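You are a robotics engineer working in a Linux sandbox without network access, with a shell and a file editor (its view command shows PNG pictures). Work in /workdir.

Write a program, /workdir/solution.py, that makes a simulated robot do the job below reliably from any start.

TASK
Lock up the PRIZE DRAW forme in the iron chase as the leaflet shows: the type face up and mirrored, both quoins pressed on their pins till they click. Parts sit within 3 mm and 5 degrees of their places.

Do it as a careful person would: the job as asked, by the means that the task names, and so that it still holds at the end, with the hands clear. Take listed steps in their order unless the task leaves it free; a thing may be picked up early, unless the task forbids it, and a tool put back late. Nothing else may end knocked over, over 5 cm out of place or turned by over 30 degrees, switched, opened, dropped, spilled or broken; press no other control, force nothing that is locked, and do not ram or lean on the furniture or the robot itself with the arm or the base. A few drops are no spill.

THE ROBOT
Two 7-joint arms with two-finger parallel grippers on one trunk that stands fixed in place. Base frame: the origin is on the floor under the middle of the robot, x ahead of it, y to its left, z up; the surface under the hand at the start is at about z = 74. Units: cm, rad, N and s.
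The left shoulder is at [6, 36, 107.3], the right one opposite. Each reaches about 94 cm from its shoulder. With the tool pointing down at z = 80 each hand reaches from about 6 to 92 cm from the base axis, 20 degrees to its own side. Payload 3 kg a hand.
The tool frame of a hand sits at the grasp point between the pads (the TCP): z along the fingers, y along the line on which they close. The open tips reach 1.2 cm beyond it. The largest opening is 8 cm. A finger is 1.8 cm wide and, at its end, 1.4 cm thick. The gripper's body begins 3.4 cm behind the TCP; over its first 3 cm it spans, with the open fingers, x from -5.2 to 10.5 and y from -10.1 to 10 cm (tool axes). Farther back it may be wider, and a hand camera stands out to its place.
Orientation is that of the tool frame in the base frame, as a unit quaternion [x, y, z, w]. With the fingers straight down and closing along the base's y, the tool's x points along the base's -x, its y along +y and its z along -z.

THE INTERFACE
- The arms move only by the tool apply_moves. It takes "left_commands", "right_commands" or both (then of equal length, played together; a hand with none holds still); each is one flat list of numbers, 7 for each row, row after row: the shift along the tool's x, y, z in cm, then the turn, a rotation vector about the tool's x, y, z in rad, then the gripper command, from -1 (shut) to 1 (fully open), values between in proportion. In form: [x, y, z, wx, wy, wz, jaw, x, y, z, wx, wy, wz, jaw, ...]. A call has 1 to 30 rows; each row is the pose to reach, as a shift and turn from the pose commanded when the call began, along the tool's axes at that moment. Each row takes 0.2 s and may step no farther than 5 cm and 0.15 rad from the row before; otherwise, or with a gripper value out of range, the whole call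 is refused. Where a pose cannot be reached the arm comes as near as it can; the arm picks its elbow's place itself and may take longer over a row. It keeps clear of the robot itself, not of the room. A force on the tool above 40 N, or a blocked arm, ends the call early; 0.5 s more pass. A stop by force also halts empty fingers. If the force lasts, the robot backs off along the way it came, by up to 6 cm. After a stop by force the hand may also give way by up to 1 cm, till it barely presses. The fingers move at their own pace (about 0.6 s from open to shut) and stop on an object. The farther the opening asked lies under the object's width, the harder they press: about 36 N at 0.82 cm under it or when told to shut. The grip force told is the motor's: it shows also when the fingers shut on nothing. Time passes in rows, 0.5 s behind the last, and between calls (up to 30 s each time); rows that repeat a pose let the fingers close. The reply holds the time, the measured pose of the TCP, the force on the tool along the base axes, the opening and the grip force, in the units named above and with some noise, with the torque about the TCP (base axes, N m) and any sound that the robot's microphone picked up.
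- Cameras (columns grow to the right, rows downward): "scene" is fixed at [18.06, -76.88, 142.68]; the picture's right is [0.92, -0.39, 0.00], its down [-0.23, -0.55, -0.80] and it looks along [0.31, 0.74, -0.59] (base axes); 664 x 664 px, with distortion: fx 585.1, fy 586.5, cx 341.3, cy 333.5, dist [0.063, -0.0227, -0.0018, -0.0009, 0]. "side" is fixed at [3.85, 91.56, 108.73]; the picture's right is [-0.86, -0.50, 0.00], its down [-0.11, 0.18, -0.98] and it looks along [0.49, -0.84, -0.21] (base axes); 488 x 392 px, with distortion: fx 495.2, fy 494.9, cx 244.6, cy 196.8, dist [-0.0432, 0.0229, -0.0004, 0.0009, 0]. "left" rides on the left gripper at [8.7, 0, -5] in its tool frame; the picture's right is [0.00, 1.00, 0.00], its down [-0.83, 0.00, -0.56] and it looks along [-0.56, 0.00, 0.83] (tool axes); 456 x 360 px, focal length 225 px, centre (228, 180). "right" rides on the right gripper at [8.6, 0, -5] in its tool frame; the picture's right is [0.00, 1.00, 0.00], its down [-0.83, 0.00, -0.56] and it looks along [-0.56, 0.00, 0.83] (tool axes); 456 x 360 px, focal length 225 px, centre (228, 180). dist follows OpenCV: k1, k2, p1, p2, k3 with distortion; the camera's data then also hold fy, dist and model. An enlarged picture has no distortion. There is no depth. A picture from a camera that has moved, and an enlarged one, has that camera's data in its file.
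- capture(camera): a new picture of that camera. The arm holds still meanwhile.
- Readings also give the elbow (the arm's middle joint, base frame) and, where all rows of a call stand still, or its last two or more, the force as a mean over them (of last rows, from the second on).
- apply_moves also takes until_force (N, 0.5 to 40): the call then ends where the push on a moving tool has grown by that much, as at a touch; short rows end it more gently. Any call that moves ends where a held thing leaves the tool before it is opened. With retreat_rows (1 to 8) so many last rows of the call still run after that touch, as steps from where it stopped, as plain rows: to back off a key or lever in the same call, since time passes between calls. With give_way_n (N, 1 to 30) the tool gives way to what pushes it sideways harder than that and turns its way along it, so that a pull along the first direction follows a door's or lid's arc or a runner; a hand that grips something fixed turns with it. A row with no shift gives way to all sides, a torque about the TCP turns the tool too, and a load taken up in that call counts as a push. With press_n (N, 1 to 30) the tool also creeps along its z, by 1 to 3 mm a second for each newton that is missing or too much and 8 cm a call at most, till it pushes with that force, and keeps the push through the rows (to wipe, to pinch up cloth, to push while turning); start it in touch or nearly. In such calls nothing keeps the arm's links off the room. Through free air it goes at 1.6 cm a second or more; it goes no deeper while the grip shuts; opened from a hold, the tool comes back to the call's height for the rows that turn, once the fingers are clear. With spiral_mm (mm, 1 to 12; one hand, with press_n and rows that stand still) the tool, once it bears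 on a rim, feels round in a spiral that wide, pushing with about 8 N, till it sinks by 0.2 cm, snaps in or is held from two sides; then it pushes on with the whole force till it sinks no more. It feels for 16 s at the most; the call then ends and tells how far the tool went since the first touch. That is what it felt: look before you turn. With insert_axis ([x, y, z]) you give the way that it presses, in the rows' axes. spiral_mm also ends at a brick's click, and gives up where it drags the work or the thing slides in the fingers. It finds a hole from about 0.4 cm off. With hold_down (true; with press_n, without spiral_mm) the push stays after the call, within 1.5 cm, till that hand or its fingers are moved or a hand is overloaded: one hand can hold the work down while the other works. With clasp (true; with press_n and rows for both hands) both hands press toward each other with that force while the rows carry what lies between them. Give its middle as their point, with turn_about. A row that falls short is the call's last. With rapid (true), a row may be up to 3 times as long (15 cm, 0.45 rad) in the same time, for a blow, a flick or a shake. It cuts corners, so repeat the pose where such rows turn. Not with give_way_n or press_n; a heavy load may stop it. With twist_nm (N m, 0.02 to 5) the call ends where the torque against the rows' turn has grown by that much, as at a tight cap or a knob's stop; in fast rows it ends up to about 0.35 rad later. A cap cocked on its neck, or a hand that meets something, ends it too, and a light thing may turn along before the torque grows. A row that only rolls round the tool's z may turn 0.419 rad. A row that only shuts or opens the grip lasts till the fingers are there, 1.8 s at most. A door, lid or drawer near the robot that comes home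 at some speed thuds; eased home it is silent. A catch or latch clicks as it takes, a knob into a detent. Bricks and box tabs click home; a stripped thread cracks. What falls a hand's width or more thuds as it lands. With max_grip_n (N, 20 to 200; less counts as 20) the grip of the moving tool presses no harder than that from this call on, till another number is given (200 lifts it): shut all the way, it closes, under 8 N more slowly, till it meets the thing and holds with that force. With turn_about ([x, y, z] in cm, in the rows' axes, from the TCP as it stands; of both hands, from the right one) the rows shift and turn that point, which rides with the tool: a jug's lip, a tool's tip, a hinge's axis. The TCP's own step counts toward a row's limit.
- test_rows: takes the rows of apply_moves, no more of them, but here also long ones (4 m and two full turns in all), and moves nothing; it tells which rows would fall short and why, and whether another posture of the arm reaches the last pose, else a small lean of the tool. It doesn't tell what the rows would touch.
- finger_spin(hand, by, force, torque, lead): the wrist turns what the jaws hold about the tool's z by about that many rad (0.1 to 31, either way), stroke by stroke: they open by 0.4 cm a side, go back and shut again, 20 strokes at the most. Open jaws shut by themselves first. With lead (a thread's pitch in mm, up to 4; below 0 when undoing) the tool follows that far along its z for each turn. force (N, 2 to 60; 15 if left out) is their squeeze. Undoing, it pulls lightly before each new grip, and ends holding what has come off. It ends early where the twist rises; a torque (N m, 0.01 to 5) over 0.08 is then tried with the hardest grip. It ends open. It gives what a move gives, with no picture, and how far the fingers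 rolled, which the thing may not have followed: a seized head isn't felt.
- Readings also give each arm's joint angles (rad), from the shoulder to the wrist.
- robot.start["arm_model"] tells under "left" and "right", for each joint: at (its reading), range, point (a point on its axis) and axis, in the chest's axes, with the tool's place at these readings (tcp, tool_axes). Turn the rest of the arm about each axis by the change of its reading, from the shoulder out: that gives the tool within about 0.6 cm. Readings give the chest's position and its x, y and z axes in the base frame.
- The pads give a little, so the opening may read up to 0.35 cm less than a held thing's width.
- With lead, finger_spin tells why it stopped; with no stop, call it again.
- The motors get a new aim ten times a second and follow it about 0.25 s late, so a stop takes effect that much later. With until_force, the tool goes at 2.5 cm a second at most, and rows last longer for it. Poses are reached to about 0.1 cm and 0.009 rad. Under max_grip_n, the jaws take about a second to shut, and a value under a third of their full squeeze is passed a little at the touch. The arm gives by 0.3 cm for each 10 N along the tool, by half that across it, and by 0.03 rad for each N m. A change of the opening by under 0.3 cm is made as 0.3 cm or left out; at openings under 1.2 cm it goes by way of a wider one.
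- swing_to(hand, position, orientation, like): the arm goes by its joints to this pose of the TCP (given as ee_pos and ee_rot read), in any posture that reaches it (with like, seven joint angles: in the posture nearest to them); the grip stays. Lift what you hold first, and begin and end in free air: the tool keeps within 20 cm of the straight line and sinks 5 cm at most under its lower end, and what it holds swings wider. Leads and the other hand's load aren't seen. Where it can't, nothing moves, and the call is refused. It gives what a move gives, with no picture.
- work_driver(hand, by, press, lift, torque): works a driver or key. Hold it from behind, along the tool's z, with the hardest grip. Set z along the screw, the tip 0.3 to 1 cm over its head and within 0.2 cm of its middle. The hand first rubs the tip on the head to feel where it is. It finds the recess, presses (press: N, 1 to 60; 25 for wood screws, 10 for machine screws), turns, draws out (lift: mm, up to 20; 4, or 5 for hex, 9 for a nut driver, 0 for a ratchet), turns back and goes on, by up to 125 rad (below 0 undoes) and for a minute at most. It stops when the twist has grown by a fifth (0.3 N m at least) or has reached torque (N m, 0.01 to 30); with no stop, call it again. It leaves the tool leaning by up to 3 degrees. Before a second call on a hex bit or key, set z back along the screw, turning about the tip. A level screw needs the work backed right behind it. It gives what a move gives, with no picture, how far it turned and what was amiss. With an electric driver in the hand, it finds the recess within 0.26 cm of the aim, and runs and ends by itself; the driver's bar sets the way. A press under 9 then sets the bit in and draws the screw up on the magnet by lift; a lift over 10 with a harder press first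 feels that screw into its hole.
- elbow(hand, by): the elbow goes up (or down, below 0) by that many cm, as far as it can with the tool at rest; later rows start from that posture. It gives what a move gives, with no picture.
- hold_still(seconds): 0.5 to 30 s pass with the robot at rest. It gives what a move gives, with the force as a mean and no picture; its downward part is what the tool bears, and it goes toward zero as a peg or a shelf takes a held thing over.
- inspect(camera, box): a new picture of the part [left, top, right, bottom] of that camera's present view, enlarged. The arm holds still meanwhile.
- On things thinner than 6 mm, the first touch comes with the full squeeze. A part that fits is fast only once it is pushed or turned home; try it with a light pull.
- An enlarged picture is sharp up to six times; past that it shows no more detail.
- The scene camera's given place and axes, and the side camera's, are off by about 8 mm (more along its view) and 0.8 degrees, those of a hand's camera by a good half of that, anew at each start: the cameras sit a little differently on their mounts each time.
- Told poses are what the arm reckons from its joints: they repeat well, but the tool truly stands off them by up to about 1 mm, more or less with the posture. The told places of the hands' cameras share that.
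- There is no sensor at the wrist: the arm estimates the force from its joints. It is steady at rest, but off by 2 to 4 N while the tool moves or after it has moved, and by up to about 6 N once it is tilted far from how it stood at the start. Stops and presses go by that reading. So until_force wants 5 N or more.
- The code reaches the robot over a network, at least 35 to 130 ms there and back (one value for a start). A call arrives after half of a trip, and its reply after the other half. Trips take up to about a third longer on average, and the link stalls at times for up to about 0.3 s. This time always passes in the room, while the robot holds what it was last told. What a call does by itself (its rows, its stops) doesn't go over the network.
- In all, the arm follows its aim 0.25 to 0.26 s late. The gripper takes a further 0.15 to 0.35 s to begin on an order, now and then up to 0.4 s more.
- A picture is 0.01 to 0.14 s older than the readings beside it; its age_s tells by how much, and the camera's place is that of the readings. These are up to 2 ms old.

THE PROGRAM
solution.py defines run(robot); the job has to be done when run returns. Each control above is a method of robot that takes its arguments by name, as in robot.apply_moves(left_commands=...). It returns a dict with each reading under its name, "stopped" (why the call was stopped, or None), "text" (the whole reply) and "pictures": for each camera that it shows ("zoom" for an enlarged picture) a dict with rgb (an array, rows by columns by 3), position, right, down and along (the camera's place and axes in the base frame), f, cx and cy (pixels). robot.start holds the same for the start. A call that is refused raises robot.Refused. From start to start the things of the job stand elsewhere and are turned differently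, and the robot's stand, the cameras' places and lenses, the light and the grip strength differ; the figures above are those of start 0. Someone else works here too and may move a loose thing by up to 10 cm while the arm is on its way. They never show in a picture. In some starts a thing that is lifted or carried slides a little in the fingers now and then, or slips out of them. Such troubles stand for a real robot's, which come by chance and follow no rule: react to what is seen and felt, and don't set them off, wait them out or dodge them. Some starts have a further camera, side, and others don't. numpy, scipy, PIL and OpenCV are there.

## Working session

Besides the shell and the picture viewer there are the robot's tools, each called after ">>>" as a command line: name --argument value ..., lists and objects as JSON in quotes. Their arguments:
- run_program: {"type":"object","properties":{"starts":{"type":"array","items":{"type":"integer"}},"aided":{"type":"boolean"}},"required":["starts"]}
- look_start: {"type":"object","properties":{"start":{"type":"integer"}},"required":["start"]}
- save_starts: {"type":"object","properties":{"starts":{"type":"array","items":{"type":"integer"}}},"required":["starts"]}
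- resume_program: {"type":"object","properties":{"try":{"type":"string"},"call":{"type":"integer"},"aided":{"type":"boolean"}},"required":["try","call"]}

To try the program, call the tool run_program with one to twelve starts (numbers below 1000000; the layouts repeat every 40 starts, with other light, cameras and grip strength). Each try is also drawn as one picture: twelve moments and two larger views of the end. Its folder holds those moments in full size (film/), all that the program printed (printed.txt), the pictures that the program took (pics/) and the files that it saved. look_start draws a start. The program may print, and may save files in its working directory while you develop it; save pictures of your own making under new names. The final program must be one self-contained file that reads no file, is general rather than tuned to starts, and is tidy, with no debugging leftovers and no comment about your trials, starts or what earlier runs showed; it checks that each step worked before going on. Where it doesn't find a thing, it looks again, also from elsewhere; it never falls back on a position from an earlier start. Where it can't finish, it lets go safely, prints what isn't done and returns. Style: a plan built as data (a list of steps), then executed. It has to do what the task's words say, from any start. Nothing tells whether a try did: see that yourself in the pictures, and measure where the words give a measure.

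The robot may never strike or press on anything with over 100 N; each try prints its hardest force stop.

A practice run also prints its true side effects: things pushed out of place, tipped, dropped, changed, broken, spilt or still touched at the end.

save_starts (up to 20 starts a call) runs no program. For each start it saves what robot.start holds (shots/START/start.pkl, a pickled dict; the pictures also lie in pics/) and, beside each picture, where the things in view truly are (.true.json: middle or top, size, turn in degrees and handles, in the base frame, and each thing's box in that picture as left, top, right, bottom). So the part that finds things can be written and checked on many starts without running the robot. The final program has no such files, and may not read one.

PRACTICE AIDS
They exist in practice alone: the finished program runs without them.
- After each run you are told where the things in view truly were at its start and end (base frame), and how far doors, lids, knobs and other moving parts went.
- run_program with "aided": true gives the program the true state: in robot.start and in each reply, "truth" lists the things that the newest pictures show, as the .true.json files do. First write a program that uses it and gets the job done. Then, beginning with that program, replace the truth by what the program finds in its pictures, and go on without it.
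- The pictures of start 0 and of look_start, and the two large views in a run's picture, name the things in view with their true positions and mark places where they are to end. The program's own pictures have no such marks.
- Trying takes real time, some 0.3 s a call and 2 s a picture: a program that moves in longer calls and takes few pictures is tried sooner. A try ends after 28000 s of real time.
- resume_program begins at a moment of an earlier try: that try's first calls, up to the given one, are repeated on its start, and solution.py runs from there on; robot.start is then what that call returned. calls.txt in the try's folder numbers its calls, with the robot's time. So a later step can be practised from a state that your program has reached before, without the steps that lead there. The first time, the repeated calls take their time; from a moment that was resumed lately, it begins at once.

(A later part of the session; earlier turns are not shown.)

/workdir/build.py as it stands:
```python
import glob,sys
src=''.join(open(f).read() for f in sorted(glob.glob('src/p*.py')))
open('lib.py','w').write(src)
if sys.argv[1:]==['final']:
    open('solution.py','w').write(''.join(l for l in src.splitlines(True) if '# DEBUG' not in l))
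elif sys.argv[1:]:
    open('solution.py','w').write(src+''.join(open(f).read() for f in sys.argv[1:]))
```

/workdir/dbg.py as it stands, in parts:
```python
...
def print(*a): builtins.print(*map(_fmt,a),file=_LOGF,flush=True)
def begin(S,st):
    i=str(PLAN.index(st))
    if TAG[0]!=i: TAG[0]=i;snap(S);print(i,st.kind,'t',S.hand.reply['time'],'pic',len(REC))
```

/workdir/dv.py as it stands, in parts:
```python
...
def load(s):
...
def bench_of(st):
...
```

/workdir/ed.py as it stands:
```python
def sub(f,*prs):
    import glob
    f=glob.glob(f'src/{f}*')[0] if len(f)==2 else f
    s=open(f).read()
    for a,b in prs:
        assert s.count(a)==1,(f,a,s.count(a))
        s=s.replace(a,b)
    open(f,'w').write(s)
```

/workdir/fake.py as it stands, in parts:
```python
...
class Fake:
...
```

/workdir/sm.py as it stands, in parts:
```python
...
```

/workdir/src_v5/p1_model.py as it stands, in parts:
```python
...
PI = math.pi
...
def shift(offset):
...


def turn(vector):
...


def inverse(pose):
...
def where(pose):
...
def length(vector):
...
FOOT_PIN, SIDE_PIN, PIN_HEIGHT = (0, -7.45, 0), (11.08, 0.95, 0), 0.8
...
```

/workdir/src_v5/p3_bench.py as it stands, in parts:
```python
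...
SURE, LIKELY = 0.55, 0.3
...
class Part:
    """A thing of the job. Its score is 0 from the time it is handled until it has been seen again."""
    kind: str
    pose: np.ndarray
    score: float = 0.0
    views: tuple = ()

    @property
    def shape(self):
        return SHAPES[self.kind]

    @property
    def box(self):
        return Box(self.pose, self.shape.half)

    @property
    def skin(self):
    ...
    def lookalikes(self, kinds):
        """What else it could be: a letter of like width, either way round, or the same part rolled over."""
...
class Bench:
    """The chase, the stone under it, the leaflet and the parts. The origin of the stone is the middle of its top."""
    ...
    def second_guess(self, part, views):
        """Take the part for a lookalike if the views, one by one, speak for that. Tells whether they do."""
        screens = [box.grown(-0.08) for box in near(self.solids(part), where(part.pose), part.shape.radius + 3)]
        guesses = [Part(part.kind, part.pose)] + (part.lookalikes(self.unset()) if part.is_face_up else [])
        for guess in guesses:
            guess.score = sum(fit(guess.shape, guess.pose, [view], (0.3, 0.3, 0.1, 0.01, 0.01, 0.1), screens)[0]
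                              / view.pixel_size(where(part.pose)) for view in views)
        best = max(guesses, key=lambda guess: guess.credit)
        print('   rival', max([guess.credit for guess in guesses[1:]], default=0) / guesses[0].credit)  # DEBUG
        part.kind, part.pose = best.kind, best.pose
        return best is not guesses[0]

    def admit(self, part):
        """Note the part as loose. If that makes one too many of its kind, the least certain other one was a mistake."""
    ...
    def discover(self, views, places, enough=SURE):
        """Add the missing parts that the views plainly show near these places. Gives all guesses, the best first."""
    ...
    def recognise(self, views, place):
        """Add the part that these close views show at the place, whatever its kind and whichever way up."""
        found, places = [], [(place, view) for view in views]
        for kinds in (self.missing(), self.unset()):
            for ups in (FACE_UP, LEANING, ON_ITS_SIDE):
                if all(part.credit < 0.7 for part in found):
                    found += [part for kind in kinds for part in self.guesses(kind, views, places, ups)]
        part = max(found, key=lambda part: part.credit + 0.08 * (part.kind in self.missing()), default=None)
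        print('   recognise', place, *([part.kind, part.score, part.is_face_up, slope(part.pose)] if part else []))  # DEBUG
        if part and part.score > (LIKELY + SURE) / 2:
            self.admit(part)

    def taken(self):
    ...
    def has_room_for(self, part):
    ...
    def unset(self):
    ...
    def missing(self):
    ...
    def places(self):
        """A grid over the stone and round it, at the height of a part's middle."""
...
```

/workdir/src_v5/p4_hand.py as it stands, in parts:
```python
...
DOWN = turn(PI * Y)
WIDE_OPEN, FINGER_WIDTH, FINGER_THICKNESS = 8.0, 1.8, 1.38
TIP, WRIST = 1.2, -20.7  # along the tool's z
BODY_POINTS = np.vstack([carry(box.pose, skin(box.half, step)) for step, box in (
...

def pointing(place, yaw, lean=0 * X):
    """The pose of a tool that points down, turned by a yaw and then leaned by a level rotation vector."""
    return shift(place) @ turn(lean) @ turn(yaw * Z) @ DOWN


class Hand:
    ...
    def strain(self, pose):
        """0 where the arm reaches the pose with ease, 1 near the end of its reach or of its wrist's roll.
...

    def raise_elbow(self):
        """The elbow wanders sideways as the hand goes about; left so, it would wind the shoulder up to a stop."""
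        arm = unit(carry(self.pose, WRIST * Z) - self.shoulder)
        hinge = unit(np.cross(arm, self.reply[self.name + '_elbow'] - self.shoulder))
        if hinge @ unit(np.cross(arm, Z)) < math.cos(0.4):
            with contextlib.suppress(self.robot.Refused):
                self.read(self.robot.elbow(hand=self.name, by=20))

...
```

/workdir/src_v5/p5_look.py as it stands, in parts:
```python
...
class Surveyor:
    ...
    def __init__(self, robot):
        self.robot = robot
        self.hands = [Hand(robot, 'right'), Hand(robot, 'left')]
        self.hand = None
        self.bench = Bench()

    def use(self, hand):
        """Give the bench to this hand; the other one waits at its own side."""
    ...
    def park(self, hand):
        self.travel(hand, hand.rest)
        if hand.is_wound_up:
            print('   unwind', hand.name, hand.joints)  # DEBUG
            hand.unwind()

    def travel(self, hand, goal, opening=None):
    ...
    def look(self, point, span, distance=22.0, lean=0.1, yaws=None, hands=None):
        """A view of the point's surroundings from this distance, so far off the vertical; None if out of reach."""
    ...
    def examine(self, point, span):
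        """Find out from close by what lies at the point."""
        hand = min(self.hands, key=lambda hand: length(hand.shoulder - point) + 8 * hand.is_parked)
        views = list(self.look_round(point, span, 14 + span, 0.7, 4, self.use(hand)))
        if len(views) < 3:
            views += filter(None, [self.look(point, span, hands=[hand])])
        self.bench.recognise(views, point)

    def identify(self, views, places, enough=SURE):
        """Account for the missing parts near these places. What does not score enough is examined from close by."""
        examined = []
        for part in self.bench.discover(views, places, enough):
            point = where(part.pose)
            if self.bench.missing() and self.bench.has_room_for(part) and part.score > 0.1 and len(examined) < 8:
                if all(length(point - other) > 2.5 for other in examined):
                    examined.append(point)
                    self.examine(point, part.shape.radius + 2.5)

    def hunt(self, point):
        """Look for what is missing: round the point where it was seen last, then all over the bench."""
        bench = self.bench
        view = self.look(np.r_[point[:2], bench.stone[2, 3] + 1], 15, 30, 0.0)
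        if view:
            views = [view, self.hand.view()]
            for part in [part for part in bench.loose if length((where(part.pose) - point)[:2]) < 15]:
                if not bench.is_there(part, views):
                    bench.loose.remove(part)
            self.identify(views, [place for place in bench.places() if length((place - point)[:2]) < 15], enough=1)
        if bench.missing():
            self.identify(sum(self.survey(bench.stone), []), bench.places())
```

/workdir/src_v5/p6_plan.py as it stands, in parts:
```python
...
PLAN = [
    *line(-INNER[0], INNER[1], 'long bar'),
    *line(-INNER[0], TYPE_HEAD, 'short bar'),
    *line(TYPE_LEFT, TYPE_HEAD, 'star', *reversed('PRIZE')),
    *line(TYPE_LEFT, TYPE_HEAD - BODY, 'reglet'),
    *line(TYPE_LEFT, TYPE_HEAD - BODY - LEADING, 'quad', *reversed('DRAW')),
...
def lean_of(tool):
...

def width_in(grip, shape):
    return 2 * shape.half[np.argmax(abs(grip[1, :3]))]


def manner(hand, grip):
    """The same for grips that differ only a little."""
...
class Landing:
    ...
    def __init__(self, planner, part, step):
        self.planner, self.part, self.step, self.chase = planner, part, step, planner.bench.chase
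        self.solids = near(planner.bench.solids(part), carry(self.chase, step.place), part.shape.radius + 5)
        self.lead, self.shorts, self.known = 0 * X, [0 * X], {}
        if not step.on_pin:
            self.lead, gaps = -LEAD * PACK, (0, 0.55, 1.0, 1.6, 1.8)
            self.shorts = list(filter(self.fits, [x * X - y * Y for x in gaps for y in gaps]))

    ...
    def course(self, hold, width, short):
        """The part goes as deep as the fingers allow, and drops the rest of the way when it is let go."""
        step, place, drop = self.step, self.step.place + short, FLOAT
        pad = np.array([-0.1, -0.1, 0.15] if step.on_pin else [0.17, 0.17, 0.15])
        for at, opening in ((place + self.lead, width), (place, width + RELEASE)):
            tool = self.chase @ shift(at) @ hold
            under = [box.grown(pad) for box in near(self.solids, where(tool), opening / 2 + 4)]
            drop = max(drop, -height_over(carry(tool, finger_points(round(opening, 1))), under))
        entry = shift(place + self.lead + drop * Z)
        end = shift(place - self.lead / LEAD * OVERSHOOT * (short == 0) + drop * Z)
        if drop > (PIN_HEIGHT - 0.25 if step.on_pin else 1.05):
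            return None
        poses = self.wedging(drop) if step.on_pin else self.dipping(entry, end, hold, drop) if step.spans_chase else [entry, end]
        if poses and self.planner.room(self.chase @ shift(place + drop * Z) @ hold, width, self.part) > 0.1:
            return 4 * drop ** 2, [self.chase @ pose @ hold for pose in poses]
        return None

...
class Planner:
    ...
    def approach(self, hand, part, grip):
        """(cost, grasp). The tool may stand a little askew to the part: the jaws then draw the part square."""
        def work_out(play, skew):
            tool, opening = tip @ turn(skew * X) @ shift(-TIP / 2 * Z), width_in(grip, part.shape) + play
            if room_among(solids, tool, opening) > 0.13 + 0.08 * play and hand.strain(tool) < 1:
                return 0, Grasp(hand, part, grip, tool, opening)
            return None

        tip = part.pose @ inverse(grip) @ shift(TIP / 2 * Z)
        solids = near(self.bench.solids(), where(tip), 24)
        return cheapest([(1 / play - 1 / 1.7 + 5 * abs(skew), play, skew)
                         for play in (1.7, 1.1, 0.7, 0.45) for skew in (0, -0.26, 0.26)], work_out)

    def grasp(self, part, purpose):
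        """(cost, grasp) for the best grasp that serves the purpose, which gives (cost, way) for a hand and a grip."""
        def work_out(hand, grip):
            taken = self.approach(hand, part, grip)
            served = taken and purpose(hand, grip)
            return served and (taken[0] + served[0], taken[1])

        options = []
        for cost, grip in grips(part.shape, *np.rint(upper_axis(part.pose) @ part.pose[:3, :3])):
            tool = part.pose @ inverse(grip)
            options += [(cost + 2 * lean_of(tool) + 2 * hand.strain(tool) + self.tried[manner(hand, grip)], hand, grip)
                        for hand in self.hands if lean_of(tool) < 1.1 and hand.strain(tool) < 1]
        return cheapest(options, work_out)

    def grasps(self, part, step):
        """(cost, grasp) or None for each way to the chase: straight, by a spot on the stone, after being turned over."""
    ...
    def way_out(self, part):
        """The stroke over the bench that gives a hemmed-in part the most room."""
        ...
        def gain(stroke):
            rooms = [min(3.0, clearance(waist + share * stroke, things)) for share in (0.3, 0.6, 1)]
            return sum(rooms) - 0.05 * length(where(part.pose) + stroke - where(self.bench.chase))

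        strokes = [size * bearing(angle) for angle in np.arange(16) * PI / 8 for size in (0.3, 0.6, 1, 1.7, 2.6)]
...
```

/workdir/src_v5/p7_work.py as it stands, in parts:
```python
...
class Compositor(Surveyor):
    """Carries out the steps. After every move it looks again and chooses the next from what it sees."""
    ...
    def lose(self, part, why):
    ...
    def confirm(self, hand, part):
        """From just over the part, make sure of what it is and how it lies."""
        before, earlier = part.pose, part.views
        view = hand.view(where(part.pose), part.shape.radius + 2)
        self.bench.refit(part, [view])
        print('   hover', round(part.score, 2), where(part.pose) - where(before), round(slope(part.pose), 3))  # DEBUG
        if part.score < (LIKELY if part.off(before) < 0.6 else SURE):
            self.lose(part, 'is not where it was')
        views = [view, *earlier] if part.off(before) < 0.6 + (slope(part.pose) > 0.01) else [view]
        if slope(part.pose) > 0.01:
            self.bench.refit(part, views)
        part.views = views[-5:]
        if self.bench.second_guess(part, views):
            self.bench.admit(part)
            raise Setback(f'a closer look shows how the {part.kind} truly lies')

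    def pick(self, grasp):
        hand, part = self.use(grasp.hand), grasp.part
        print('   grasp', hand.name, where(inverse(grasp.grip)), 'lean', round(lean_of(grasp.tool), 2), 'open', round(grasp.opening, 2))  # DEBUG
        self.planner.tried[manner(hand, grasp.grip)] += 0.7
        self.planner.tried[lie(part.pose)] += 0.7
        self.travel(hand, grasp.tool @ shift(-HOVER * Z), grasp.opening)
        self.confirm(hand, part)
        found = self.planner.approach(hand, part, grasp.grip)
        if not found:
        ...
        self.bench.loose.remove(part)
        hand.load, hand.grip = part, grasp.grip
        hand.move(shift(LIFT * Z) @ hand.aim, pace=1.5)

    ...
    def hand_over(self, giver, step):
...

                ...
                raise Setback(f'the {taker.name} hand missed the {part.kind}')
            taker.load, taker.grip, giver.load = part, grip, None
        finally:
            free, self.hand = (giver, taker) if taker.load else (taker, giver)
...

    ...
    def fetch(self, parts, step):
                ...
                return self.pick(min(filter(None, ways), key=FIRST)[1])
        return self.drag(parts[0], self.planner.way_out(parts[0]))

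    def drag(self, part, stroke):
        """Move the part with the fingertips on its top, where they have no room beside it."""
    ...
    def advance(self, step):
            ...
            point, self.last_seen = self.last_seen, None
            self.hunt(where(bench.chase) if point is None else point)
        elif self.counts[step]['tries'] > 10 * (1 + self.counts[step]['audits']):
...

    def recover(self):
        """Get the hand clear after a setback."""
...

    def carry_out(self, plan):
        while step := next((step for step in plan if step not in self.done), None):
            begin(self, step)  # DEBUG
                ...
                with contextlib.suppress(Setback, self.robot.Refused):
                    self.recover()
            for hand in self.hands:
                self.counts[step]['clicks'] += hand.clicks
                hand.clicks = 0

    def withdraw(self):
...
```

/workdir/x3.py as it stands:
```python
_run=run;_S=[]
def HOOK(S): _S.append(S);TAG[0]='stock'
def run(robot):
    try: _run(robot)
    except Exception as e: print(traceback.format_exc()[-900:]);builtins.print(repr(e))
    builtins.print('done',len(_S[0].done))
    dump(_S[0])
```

View /workdir/o.png

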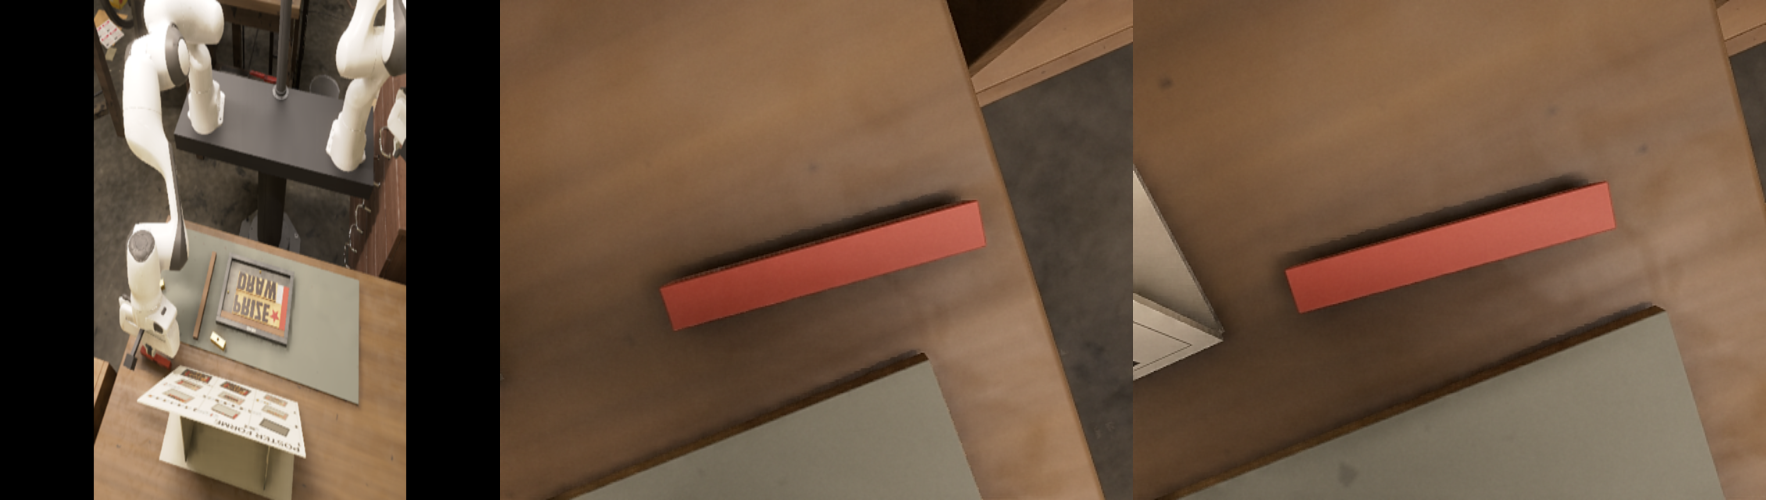

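```bash
cd /workdir && cat > e.py <<'E'
from ed import sub
sub('p3',
("""    views: tuple = ()

""","""    views: tuple = ()
    is_gauged: bool = False

"""),
("""(part.lookalikes(self.unset()) if part.is_face_up else [])""","""(part.lookalikes(self.unset()) if part.is_face_up else [])"""),
("""        if part and part.score > (LIKELY + SURE) / 2:
            self.admit(part)
""","""        is_plain = part is not None and part.score > SURE - 0.1 * (not part.shape.is_bar)
        if is_plain:
            self.admit(part)
        return is_plain
"""))
sub('p4',
("""    def raise_elbow(self):""","""    def hold(self, part, grip):
        \"\"\"Note what the shut jaws hold. The width between them tells which way round a bar is.\"\"\"
        shape = part.shape
        rolls = [grip @ turn(k * PI / 2 * (shape.half == shape.half.max())) for k in range(1 + shape.is_bar)]
        self.grip = min(rolls, key=lambda roll: abs(width_in(roll, shape) - PAD_GIVE - self.opening))
        self.load, part.is_gauged = part, shape.is_bar

    def raise_elbow(self):"""),
("""WIDE_OPEN, FINGER_WIDTH, FINGER_THICKNESS = 8.0, 1.8, 1.38
""","""WIDE_OPEN, FINGER_WIDTH, FINGER_THICKNESS, PAD_GIVE = 8.0, 1.8, 1.38, 0.055
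"""),
("""def pointing(place""","""def width_in(grip, shape):
    return 2 * shape.half[np.argmax(abs(grip[1, :3]))]


def pointing(place"""))
sub('p5',
("""        self.bench = Bench()
""","""        self.bench = Bench()
        self.barren = []
"""),
("""        self.bench.recognise(views, point)
""","""        if not self.bench.recognise(views, point):
            self.barren.append(point)
"""),
("""    def identify(self, views, places, enough=SURE):
        \"\"\"Account for the missing parts near these places. What does not score enough is examined from close by.\"\"\"
        examined = []
        for part in self.bench.discover(views, places, enough):
            point = where(part.pose)
            if self.bench.missing() and self.bench.has_room_for(part) and part.score > 0.1 and len(examined) < 8:
""","""    def identify(self, views, places, least=0.1, enough=SURE):
        \"\"\"Account for the missing parts near these places. What does not score enough is examined from close by.\"\"\"
        def promise(part):
            return part.credit / (1 + sum(length(where(part.pose) - point) < 2.5 for point in self.barren))

        examined = []
        for part in sorted(self.bench.discover(views, places, enough), key=promise, reverse=True):
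            point = where(part.pose)
            if part.kind in self.bench.missing() and self.bench.has_room_for(part) and part.score > least and len(examined) < 8:
"""),
("""        view = self.look(np.r_[point[:2], bench.stone[2, 3] + 1], 15, 30, 0.0)
""","""        view = point is not None and self.look(np.r_[point[:2], bench.stone[2, 3] + 1], 15, 30, 0.0)
"""),
("""< 15], enough=1)""","""< 15], 0.22, 1)"""))
sub('p6',
("""def width_in(grip, shape):
    return 2 * shape.half[np.argmax(abs(grip[1, :3]))]


""",""),
("(0, 0.55, 1.0, 1.6, 1.8)","(0, 0.55, 1.0, 1.6, 1.8, 2.1)"),
("""        pad = np.array([-0.1, -0.1, 0.15] if step.on_pin else [0.17, 0.17, 0.15])
""","""        pad = np.array([-0.1, -0.1, 0.15] if step.on_pin else [0.17, 0.17, 0.15]) - self.leeway * (X + Y)
"""),
("""        if drop > (PIN_HEIGHT - 0.25 if step.on_pin else 1.05):""","""        if drop > (PIN_HEIGHT - 0.25 if step.on_pin else 1.05) + self.leeway:"""),
("""hold, width, self.part) > 0.1:
            return 4""","""hold, width, self.part) > 0.1 - self.leeway:
            return 4"""),
("""        self.lead, self.shorts, self.known = 0 * X, [0 * X], {}
""","""        self.lead, self.shorts, self.known = 0 * X, [0 * X], {}
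        self.leeway = 0.06 * any(hand.load for hand in planner.hands)  # a part never sits just as it was meant to
"""),
("for skew in (0, -0.26, 0.26)], work_out)","for skew in (0, -0.26, 0.26, -0.42, 0.42)], work_out)"),
("if lean_of(tool) < 1.1 and hand.strain(tool) < 1]","if lean_of(tool) < 1.1 and hand.strain(tool) < 2]"),
("""            return sum(rooms) - 0.05 * length(where(part.pose) + stroke - where(self.bench.chase))
""","""            place = where(part.pose) + stroke
            too_far = max(0.0, min(length((place - hand.shoulder)[:2]) for hand in self.hands) - 76)
            return sum(rooms) - too_far - 0.05 * length(place - where(self.bench.chase))
"""))
sub('p7',
("""        if self.bench.second_guess(part, views):""","""        if not part.is_gauged and self.bench.second_guess(part, views):"""),
("""        hand.load, hand.grip = part, grasp.grip
""","""        hand.hold(part, grasp.grip)
"""),
("""            taker.load, taker.grip, giver.load = part, grip, None
""","""            taker.hold(part, grip)
            giver.load = None
"""),
("""        return self.drag(parts[0], self.planner.way_out(parts[0]))
""","""        self.counts[step]['misses'] += 1
        if self.counts[step]['misses'] % 4 == 1:
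            self.lose(parts[0], 'cannot be taken as it seems to lie')
        return self.drag(parts[0], self.planner.way_out(parts[0]))
"""),
("""            self.hunt(where(bench.chase) if point is None else point)""","""            self.hunt(point)"""),
("""        if hand.is_wound_up:
            self.park(hand)

    def carry_out""","""
    def carry_out"""),
("""                    self.recover()
""","""                    self.recover()
            with contextlib.suppress(Setback, self.robot.Refused):
                if self.hand.is_wound_up:
                    self.park(self.hand)
"""))
sub('dbg.py',("""    i=str(PLAN.index(st))
""","""    i=str(PLAN.index(st))
    if S.hand.reply['time']>2300: raise SystemError('time cap')
"""))
E
python e.py && python build.py dbg.py x3.py && cat > e.py <<'E'
from dv import *
from fake import Fake
R=pickle.load(open('runs/016_start12/R.pkl','rb'))
S=Compositor(Fake(12));B=bench_of(R['snap']['14']);S.bench=S.planner.bench=B
p=[p for p in B.loose if p.kind=='short bar'][0]
print(where(p.pose),p.is_face_up,p.score)
for x in (84,87):
    p.pose=shift([x,-32.6,75.06])@turn(-.1*Z)@turn(PI/2*Y)
    for g in S.planner.grasps(p,PLAN[14]):
        t=time.time();print(x,g and (round(g[0],2),g[1].hand.name,where(inverse(g[1].grip)),lean_of(g[1].tool),g[1].opening))
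for r in glob.glob('runs/01[56]*/R.pkl'):
    R=pickle.load(open(r,'rb'));L=R['log']
    q=np.array([l['q'][2] for l in L]);print(r,len(q),(abs(q)>1.5).sum(),(abs(q)>1.2).sum(),abs(q).max().round(2))
E
time python e.py
```

```text
[ 84.559 -32.673  75.218] True 0.5586656935554999
84 None
84 None
84 (np.float64(5.66), 'right', array([-1.055, -4.568, -0.   ]), 0.0, np.float64(3.27))
84 (np.float64(2.72), 'right', array([-1.055, -4.568,  0.   ]), 0.0, np.float64(3.27))
87 None
87 None
87 (np.float64(8.47), 'right', array([-1.305, -4.568, -0.   ]), 0.26, np.float64(3.27))
87 (np.float64(4.88), 'right', array([-1.305,  0.   ,  0.   ]), 0.26, np.float64(3.27))
runs/015_start0/R.pkl 354 0 0 0.96
runs/015_start6/R.pkl 399 0 0 0.92
runs/016_start13/R.pkl 382 0 0 0.76
runs/016_start14/R.pkl 900 10 16 2.5
runs/016_start12/R.pkl 535 10 12 2.48
runs/015_start13/R.pkl 200 0 0 0.88
runs/016_start11/R.pkl 382 0 1 1.21
runs/015_start15/R.pkl 169 0 0 0.82
runs/015_start2/R.pkl 475 0 0 0.96
runs/015_start4/R.pkl 341 0 0 0.73
runs/016_start1/R.pkl 411 0 0 1.12
real	0m19.501s
user	0m18.805s
sys	0m0.584s
```

```bash
cd /workdir && time python smoke.py flip 2>&1 | tail -3; tail -2 log.txt; grep -c . log.txt; grep -v '^   ' log.txt | grep : | head
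```

```text
done 18
   audit 1.11e-05
The forme is locked up.
311
real	2m42.633s
user	2m42.210s
sys	0m0.208s
```

>>> run_program --starts '[3,7,10,12,15]'

```text
start 3: the program ran to its end; ended at 1856 s after 803 calls; force stops 0; side effects: none; picture: runs/017_start3/film.png
truly, at the start (base frame, cm): letter p block middle [70.0, 41.1, 76.4], turned -109.0 degrees; letter r block middle [40.8, 41.5, 76.4], turned 5.0 degrees; letter i block middle [48.3, 41.4, 76.4], turned 44.0 degrees; letter z block middle [53.9, 33.7, 76.4], turned 178.0 degrees; letter e block middle [40.9, 27.9, 76.4], turned -35.0 degrees; star ornament middle [60.1, 31.7, 76.4], turned 94.0 degrees; letter d block middle [70.1, 28.5, 76.4], turned 131.0 degrees; letter r block middle [61.7, 50.4, 76.4], turned 128.0 degrees; letter a block middle [50.1, 48.3, 76.4], turned 58.0 degrees; letter w block middle [60.3, 41.5, 76.4], turned -90.0 degrees; metal quad middle [68.1, 34.5, 76.0], turned -90.0 degrees; long furniture bar middle [58.8, -7.8, 76.0], turned -177.0 degrees; long furniture bar middle [38.8, -1.9, 74.8], turned -91.0 degrees; thin reglet middle [60.7, -14.9, 76.0], turned 0.0 degrees; short furniture bar middle [67.9, -24.7, 76.0], turned 105.0 degrees; short furniture bar middle [53.0, -24.0, 76.0], turned 32.0 degrees
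truly, at the end (base frame, cm): letter p block middle [59.2, 7.7, 76.8], turned -90.0 degrees; letter r block middle [52.9, 11.3, 76.8], turned -90.0 degrees; letter i block middle [59.2, 13.4, 76.8], turned -90.0 degrees; letter z block middle [59.2, 15.8, 76.8], turned -90.0 degrees; letter e block middle [59.2, 18.6, 76.8], turned -90.0 degrees; star ornament middle [59.2, 21.9, 76.8], turned -90.0 degrees; letter d block middle [52.9, 7.9, 76.8], turned -90.0 degrees; letter r block middle [59.2, 10.9, 76.8], turned -90.0 degrees; letter a block middle [52.9, 14.8, 76.8], turned -90.0 degrees; letter w block middle [52.9, 19.1, 76.8], turned -90.0 degrees; metal quad middle [52.9, 22.8, 76.4], turned -90.0 degrees; long furniture bar middle [62.6, 14.1, 76.4], turned 90.0 degrees; long furniture bar middle [49.5, 14.0, 76.4], turned -90.0 degrees; thin reglet middle [56.1, 15.0, 76.4], turned -90.0 degrees; short furniture bar middle [56.0, 5.0, 76.4], turned 90.0 degrees; short furniture bar middle [56.1, 25.0, 76.4], turned 90.0 degrees
done 18

start 7: the program ran to its end; ended at 843 s after 454 calls; force stops 0; side effects: none; picture: runs/017_start7/film.png
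truly, at the start (base frame, cm): letter p block middle [63.1, 31.5, 76.4], turned -90.0 degrees; letter r block middle [41.5, 24.3, 76.4], turned -23.0 degrees; letter i block middle [54.5, 33.0, 76.4], turned 99.0 degrees; letter z block middle [55.2, 41.0, 76.4], turned -44.0 degrees; letter e block middle [37.7, 40.3, 76.4], turned -54.0 degrees; star ornament middle [48.7, 22.3, 76.4], turned 34.0 degrees; letter d block middle [45.4, 33.2, 76.4], turned 78.0 degrees; letter r block middle [63.1, 38.5, 76.4], turned -90.0 degrees; letter a block middle [47.8, 44.2, 76.0], turned 55.0 degrees; letter w block middle [62.7, 23.8, 76.4], turned -74.0 degrees; metal quad middle [67.0, 44.2, 75.3], turned 68.0 degrees; long furniture bar middle [53.2, -15.5, 76.0], turned 0.0 degrees; long furniture bar middle [53.2, -20.3, 76.0], turned 0.0 degrees; thin reglet middle [55.7, -24.9, 76.0], turned 0.0 degrees; short furniture bar middle [57.6, -33.3, 76.0], turned -173.0 degrees; short furniture bar middle [39.0, -28.4, 76.0], turned -122.0 degrees
truly, at the end (base frame, cm): letter p block middle [54.2, -2.3, 76.8], turned -90.0 degrees; letter r block middle [54.2, 0.9, 76.8], turned -90.0 degrees; letter i block middle [54.2, 3.4, 76.8], turned -90.0 degrees; letter z block middle [54.2, 5.8, 76.8], turned -90.0 degrees; letter e block middle [54.2, 8.6, 76.8], turned -90.0 degrees; star ornament middle [54.2, 11.9, 76.8], turned -90.0 degrees; letter d block middle [47.8, -2.1, 76.8], turned -90.0 degrees; letter r block middle [47.8, 1.3, 76.8], turned -90.0 degrees; letter a block middle [47.8, 4.8, 76.8], turned -90.0 degrees; letter w block middle [47.8, 9.1, 76.8], turned -90.0 degrees; metal quad middle [47.8, 12.8, 76.4], turned 90.0 degrees; long furniture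 bar middle [57.6, 4.1, 76.4], turned -90.0 degrees; long furniture bar middle [44.4, 4.0, 76.4], turned 90.0 degrees; thin reglet middle [51.0, 5.0, 76.4], turned 90.0 degrees; short furniture bar middle [51.0, 15.0, 76.4], turned 90.0 degrees; short furniture bar middle [51.0, -4.9, 76.4], turned -90.0 degrees
done 18

start 10: the program ran to its end; ended at 825 s after 442 calls; force stops 0; side effects: none; picture: runs/017_start10/film.png
truly, at the start (base frame, cm): letter p block middle [73.1, 41.5, 76.4], turned -90.0 degrees; letter r block middle [45.1, 39.1, 76.2], turned -59.0 degrees; letter i block middle [75.6, 34.8, 76.4], turned 134.0 degrees; letter z block middle [62.7, 54.1, 76.0], turned -136.0 degrees; letter e block middle [44.0, 21.5, 75.7], turned -170.0 degrees; star ornament middle [67.5, 33.7, 76.4], turned 5.0 degrees; letter d block middle [57.3, 43.8, 76.4], turned 3.0 degrees; letter r block middle [71.4, 51.1, 76.4], turned -54.0 degrees; letter a block middle [46.8, 52.9, 76.4], turned -120.0 degrees; letter w block middle [65.3, 41.5, 76.4], turned -90.0 degrees; metal quad middle [75.3, 28.5, 76.0], turned -123.0 degrees; long furniture bar middle [60.7, -4.3, 76.0], turned -169.0 degrees; long furniture bar middle [63.2, -10.3, 76.0], turned 0.0 degrees; thin reglet middle [44.0, 1.0, 74.6], turned -90.0 degrees; short furniture bar middle [75.3, -24.5, 76.0], turned 120.0 degrees; short furniture bar middle [59.2, -20.8, 76.0], turned -3.0 degrees
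truly, at the end (base frame, cm): letter p block middle [64.5, 7.5, 76.8], turned -91.0 degrees; letter r block middle [45.0, 39.1, 76.2], turned -59.0 degrees; letter i block middle [64.6, 13.2, 76.8], turned -91.0 degrees; letter z block middle [64.7, 15.6, 76.8], turned -91.0 degrees; letter e block middle [64.8, 18.4, 76.8], turned -91.0 degrees; star ornament middle [64.8, 21.7, 76.8], turned -91.0 degrees; letter d block middle [57.3, 43.8, 76.4], turned 3.0 degrees; letter r block middle [64.6, 10.7, 76.8], turned -91.0 degrees; letter a block middle [46.8, 52.9, 76.4], turned -120.0 degrees; letter w block middle [65.3, 41.5, 76.4], turned -90.0 degrees; metal quad middle [58.5, 21.1, 76.4], turned -91.0 degrees; long furniture bar middle [68.0, 13.8, 76.4], turned 89.0 degrees; long furniture bar middle [63.2, -10.3, 76.0], turned 0.0 degrees; thin reglet middle [61.5, 14.9, 76.4], turned -91.0 degrees; short furniture bar middle [75.3, -24.5, 76.0], turned 120.0 degrees; short furniture bar middle [61.7, 24.9, 76.4], turned -91.0 degrees
done 9

start 12: the program ran to its end; ended at 1036 s after 531 calls; force stops 0; side effects: none; picture: runs/017_start12/film.png
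truly, at the start (base frame, cm): letter p block middle [78.8, 35.4, 76.4], turned 99.0 degrees; letter r block middle [56.1, 33.2, 76.4], turned 92.0 degrees; letter i block middle [47.8, 34.9, 74.9], turned -177.0 degrees; letter z block middle [66.9, 39.1, 76.4], turned -79.0 degrees; letter e block middle [50.8, 17.4, 76.4], turned 83.0 degrees; star ornament middle [79.6, 25.6, 76.4], turned -165.0 degrees; letter d block middle [62.5, 31.5, 76.4], turned -90.0 degrees; letter r block middle [78.2, 43.8, 76.1], turned 54.0 degrees; letter a block middle [59.2, 38.7, 76.4], turned 93.0 degrees; letter w block middle [70.3, 31.5, 76.4], turned -90.0 degrees; metal quad middle [51.2, 23.6, 76.0], turned 119.0 degrees; long furniture bar middle [68.2, -15.5, 76.0], turned 0.0 degrees; long furniture bar middle [68.2, -20.3, 76.0], turned 0.0 degrees; thin reglet middle [70.7, -24.9, 76.0], turned 0.0 degrees; short furniture bar middle [84.0, -32.6, 75.0], turned -6.0 degrees; short furniture bar middle [55.1, -36.4, 74.8], turned 91.0 degrees
truly, at the end (base frame, cm): letter p block middle [69.2, -2.3, 76.8], turned -90.0 degrees; letter r block middle [62.8, 1.3, 76.8], turned -90.0 degrees; letter i block middle [69.2, 3.4, 76.8], turned -90.0 degrees; letter z block middle [69.2, 5.8, 76.8], turned -90.0 degrees; letter e block middle [69.2, 8.6, 76.8], turned -90.0 degrees; star ornament middle [69.2, 11.9, 76.8], turned -90.0 degrees; letter d block middle [62.8, -2.1, 76.8], turned -90.0 degrees; letter r block middle [69.2, 0.9, 76.8], turned -90.0 degrees; letter a block middle [62.8, 4.8, 76.8], turned -90.0 degrees; letter w block middle [62.8, 9.1, 76.8], turned -90.0 degrees; metal quad middle [62.8, 12.8, 76.4], turned -90.0 degrees; long furniture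 bar middle [59.4, 4.1, 76.4], turned 90.0 degrees; long furniture bar middle [72.6, 4.1, 76.4], turned 90.0 degrees; thin reglet middle [66.0, 5.0, 76.4], turned -90.0 degrees; short furniture bar middle [66.0, -4.9, 76.4], turned 90.0 degrees; short furniture bar middle [66.0, 15.0, 76.4], turned 90.0 degrees
done 18

start 15: the program ran to its end; ended at 1023 s after 545 calls; force stops 0; side effects: none; picture: runs/017_start15/film.png
truly, at the start (base frame, cm): letter p block middle [81.4, 35.4, 76.4], turned 169.0 degrees; letter r block middle [59.7, 29.5, 76.4], turned -90.0 degrees; letter i block middle [57.1, 21.2, 76.4], turned 8.0 degrees; letter z block middle [68.3, 29.5, 76.4], turned -34.0 degrees; letter e block middle [61.7, 34.5, 76.4], turned 104.0 degrees; star ornament middle [75.3, 29.5, 76.4], turned -90.0 degrees; letter d block middle [70.7, 37.8, 76.4], turned 67.0 degrees; letter r block middle [83.1, 43.5, 76.4], turned -90.0 degrees; letter a block middle [59.7, 43.5, 76.4], turned -90.0 degrees; letter w block middle [68.0, 45.6, 76.4], turned -23.0 degrees; metal quad middle [82.3, 22.8, 76.0], turned -178.0 degrees; long furniture bar middle [73.2, -10.5, 76.0], turned 0.0 degrees; long furniture bar middle [77.9, -31.8, 74.8], turned 0.0 degrees; thin reglet middle [75.7, -19.9, 76.0], turned 0.0 degrees; short furniture bar middle [68.1, -25.3, 76.0], turned 76.0 degrees; short furniture bar middle [57.3, -20.3, 76.0], turned 163.0 degrees
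truly, at the end (base frame, cm): letter p block middle [74.2, 2.6, 76.8], turned -90.0 degrees; letter r block middle [74.2, 5.8, 76.8], turned -90.0 degrees; letter i block middle [74.2, 8.4, 76.8], turned -90.0 degrees; letter z block middle [74.2, 10.7, 76.8], turned -90.0 degrees; letter e block middle [74.2, 13.5, 76.8], turned -90.0 degrees; star ornament middle [74.3, 16.9, 76.8], turned -90.0 degrees; letter d block middle [67.9, 2.9, 76.8], turned -90.0 degrees; letter r block middle [67.9, 6.3, 76.8], turned -90.0 degrees; letter a block middle [67.9, 9.8, 76.8], turned -90.0 degrees; letter w block middle [67.9, 14.1, 76.8], turned -90.0 degrees; metal quad middle [67.9, 17.8, 76.4], turned -90.0 degrees; long furniture bar middle [77.6, 9.0, 76.4], turned -90.0 degrees; long furniture bar middle [64.5, 9.1, 76.4], turned -90.0 degrees; thin reglet middle [71.1, 10.0, 76.4], turned 90.0 degrees; short furniture bar middle [71.0, 0.1, 76.4], turned 90.0 degrees; short furniture bar middle [71.1, 20.0, 76.4], turned 90.0 degrees
done 18
```

```bash
cd /workdir; python sm.py 017 2500
```

```text
017_start10 stock: | 0@77:gl py | 1@150:gl px | 5@276:gl px | 7@349:gl <P is not square between fingers> rec(P 0.795 True) gl px py | 8@440:<reglet cannot be taken as it seems to lie> rec(regle 0.771 False) drag gl handover py | 9@592:gl py py py py py py py py py py py py py py py py py <quad does not go into its place.>
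017_start12 stock:rec(short quoin 0.982 True) rec(I 0.527 False) rec(R 0.78 True) | 0@175:gr py py | 1@240:gr <a closer look shows how short bar truly lies> gr px | 3@326:gl px | 5@390:gl lay gl px | 6@472:gl py | 7@520:gl px <fingers came down on something> px | 8@579:gr py | 9@615:gl py px | 11@693:gl px | 12@739:gl px | 13@782:gl drag | 14@823:gr handover unwind py | 16@938:gr press | 17@979:gr press <The forme is locked up.>
017_start15 stock: | 0@70:gl <held thing left tool; commanded pose is now meas> rec(long bar 0.804 True) gl py | 1@192:gl px | 3@272:gl px | 4@318:gl <Z is not where it was> rec(Z 0.846 True) gl px | 5@377:gl px | 8@472:gr py px | 9@535:gl px | 11@603:gl px py | 12@662:gl px | 13@705:gl py px | 14@760:gr drag | 15@806:gr <a closer look shows how long bar truly lies> gr lay gl handover unwind py | 16@922:gl press | 17@969:gr press <The forme is locked up.>
017_start3 stock:rec(long quoin 0.591 False) | 0@122:gl unwind unwind py gl <long bar or something next to it was in way> rec(long bar 0.277 True) rec(long bar 0.671 True) gl <long bar or something next to it was in way> rec(long bar 0.686 True) gl <long bar or something next to it was in way> rec(long bar 0.723 True) gl <long bar or something next to it was in way> rec(long bar 0.354 True) rec(long bar 0.337 True) rec(quad 0.335 True) rec(long bar 0.319 True) rec(long bar 0.655 False) gr <a closer look shows how long bar truly lies> gl <long bar or something next to it was in way> rec(long bar 0.269 True) rec(quad 0.336 True) rec(long bar 0.684 True) gr <long bar or something next to it was in way> rec(long bar 0.652 True) gl <long bar or something next to it was in way> rec(long bar 0.427 True) rec(long bar 0.348 True) rec(long bar 0.255 False) rec(long bar 0.299 True) rec(long bar 0.36 True)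 rec(long bar 0.41 True) rec(long bar 0.284 True) rec(long bar 0.24 True) rec(long bar 0.174 True) rec(long bar 0.15 True) rec(long bar 0.139 True) rec(quad 0.325 True) rec(long bar 0.226 True) rec(long bar 0.168 True) rec(long bar 0.709 True) | 1@1104:gl px | 5@1226:gl px | 6@1273:gl px | 8@1346:gr py | 9@1392:gl px | 11@1473:gl px | 12@1514:gl px | 13@1555:gl px | 14@1604:gr drag | 15@1648:gl handover | 16@1709:gr lay gl press | 17@1796:gr press <The forme is locked up.>
017_start7 stock:rec(I 0.806 True) | 0@118:gr py | 1@170:gr px | 3@252:gl px | 5@312:gl px | 8@415:gr py | 9@459:gl px | 11@539:gl px | 12@584:gl px | 13@627:gl px | 14@668:gl py | 16@742:gl press | 17@790:gr press <The forme is locked up.>
```

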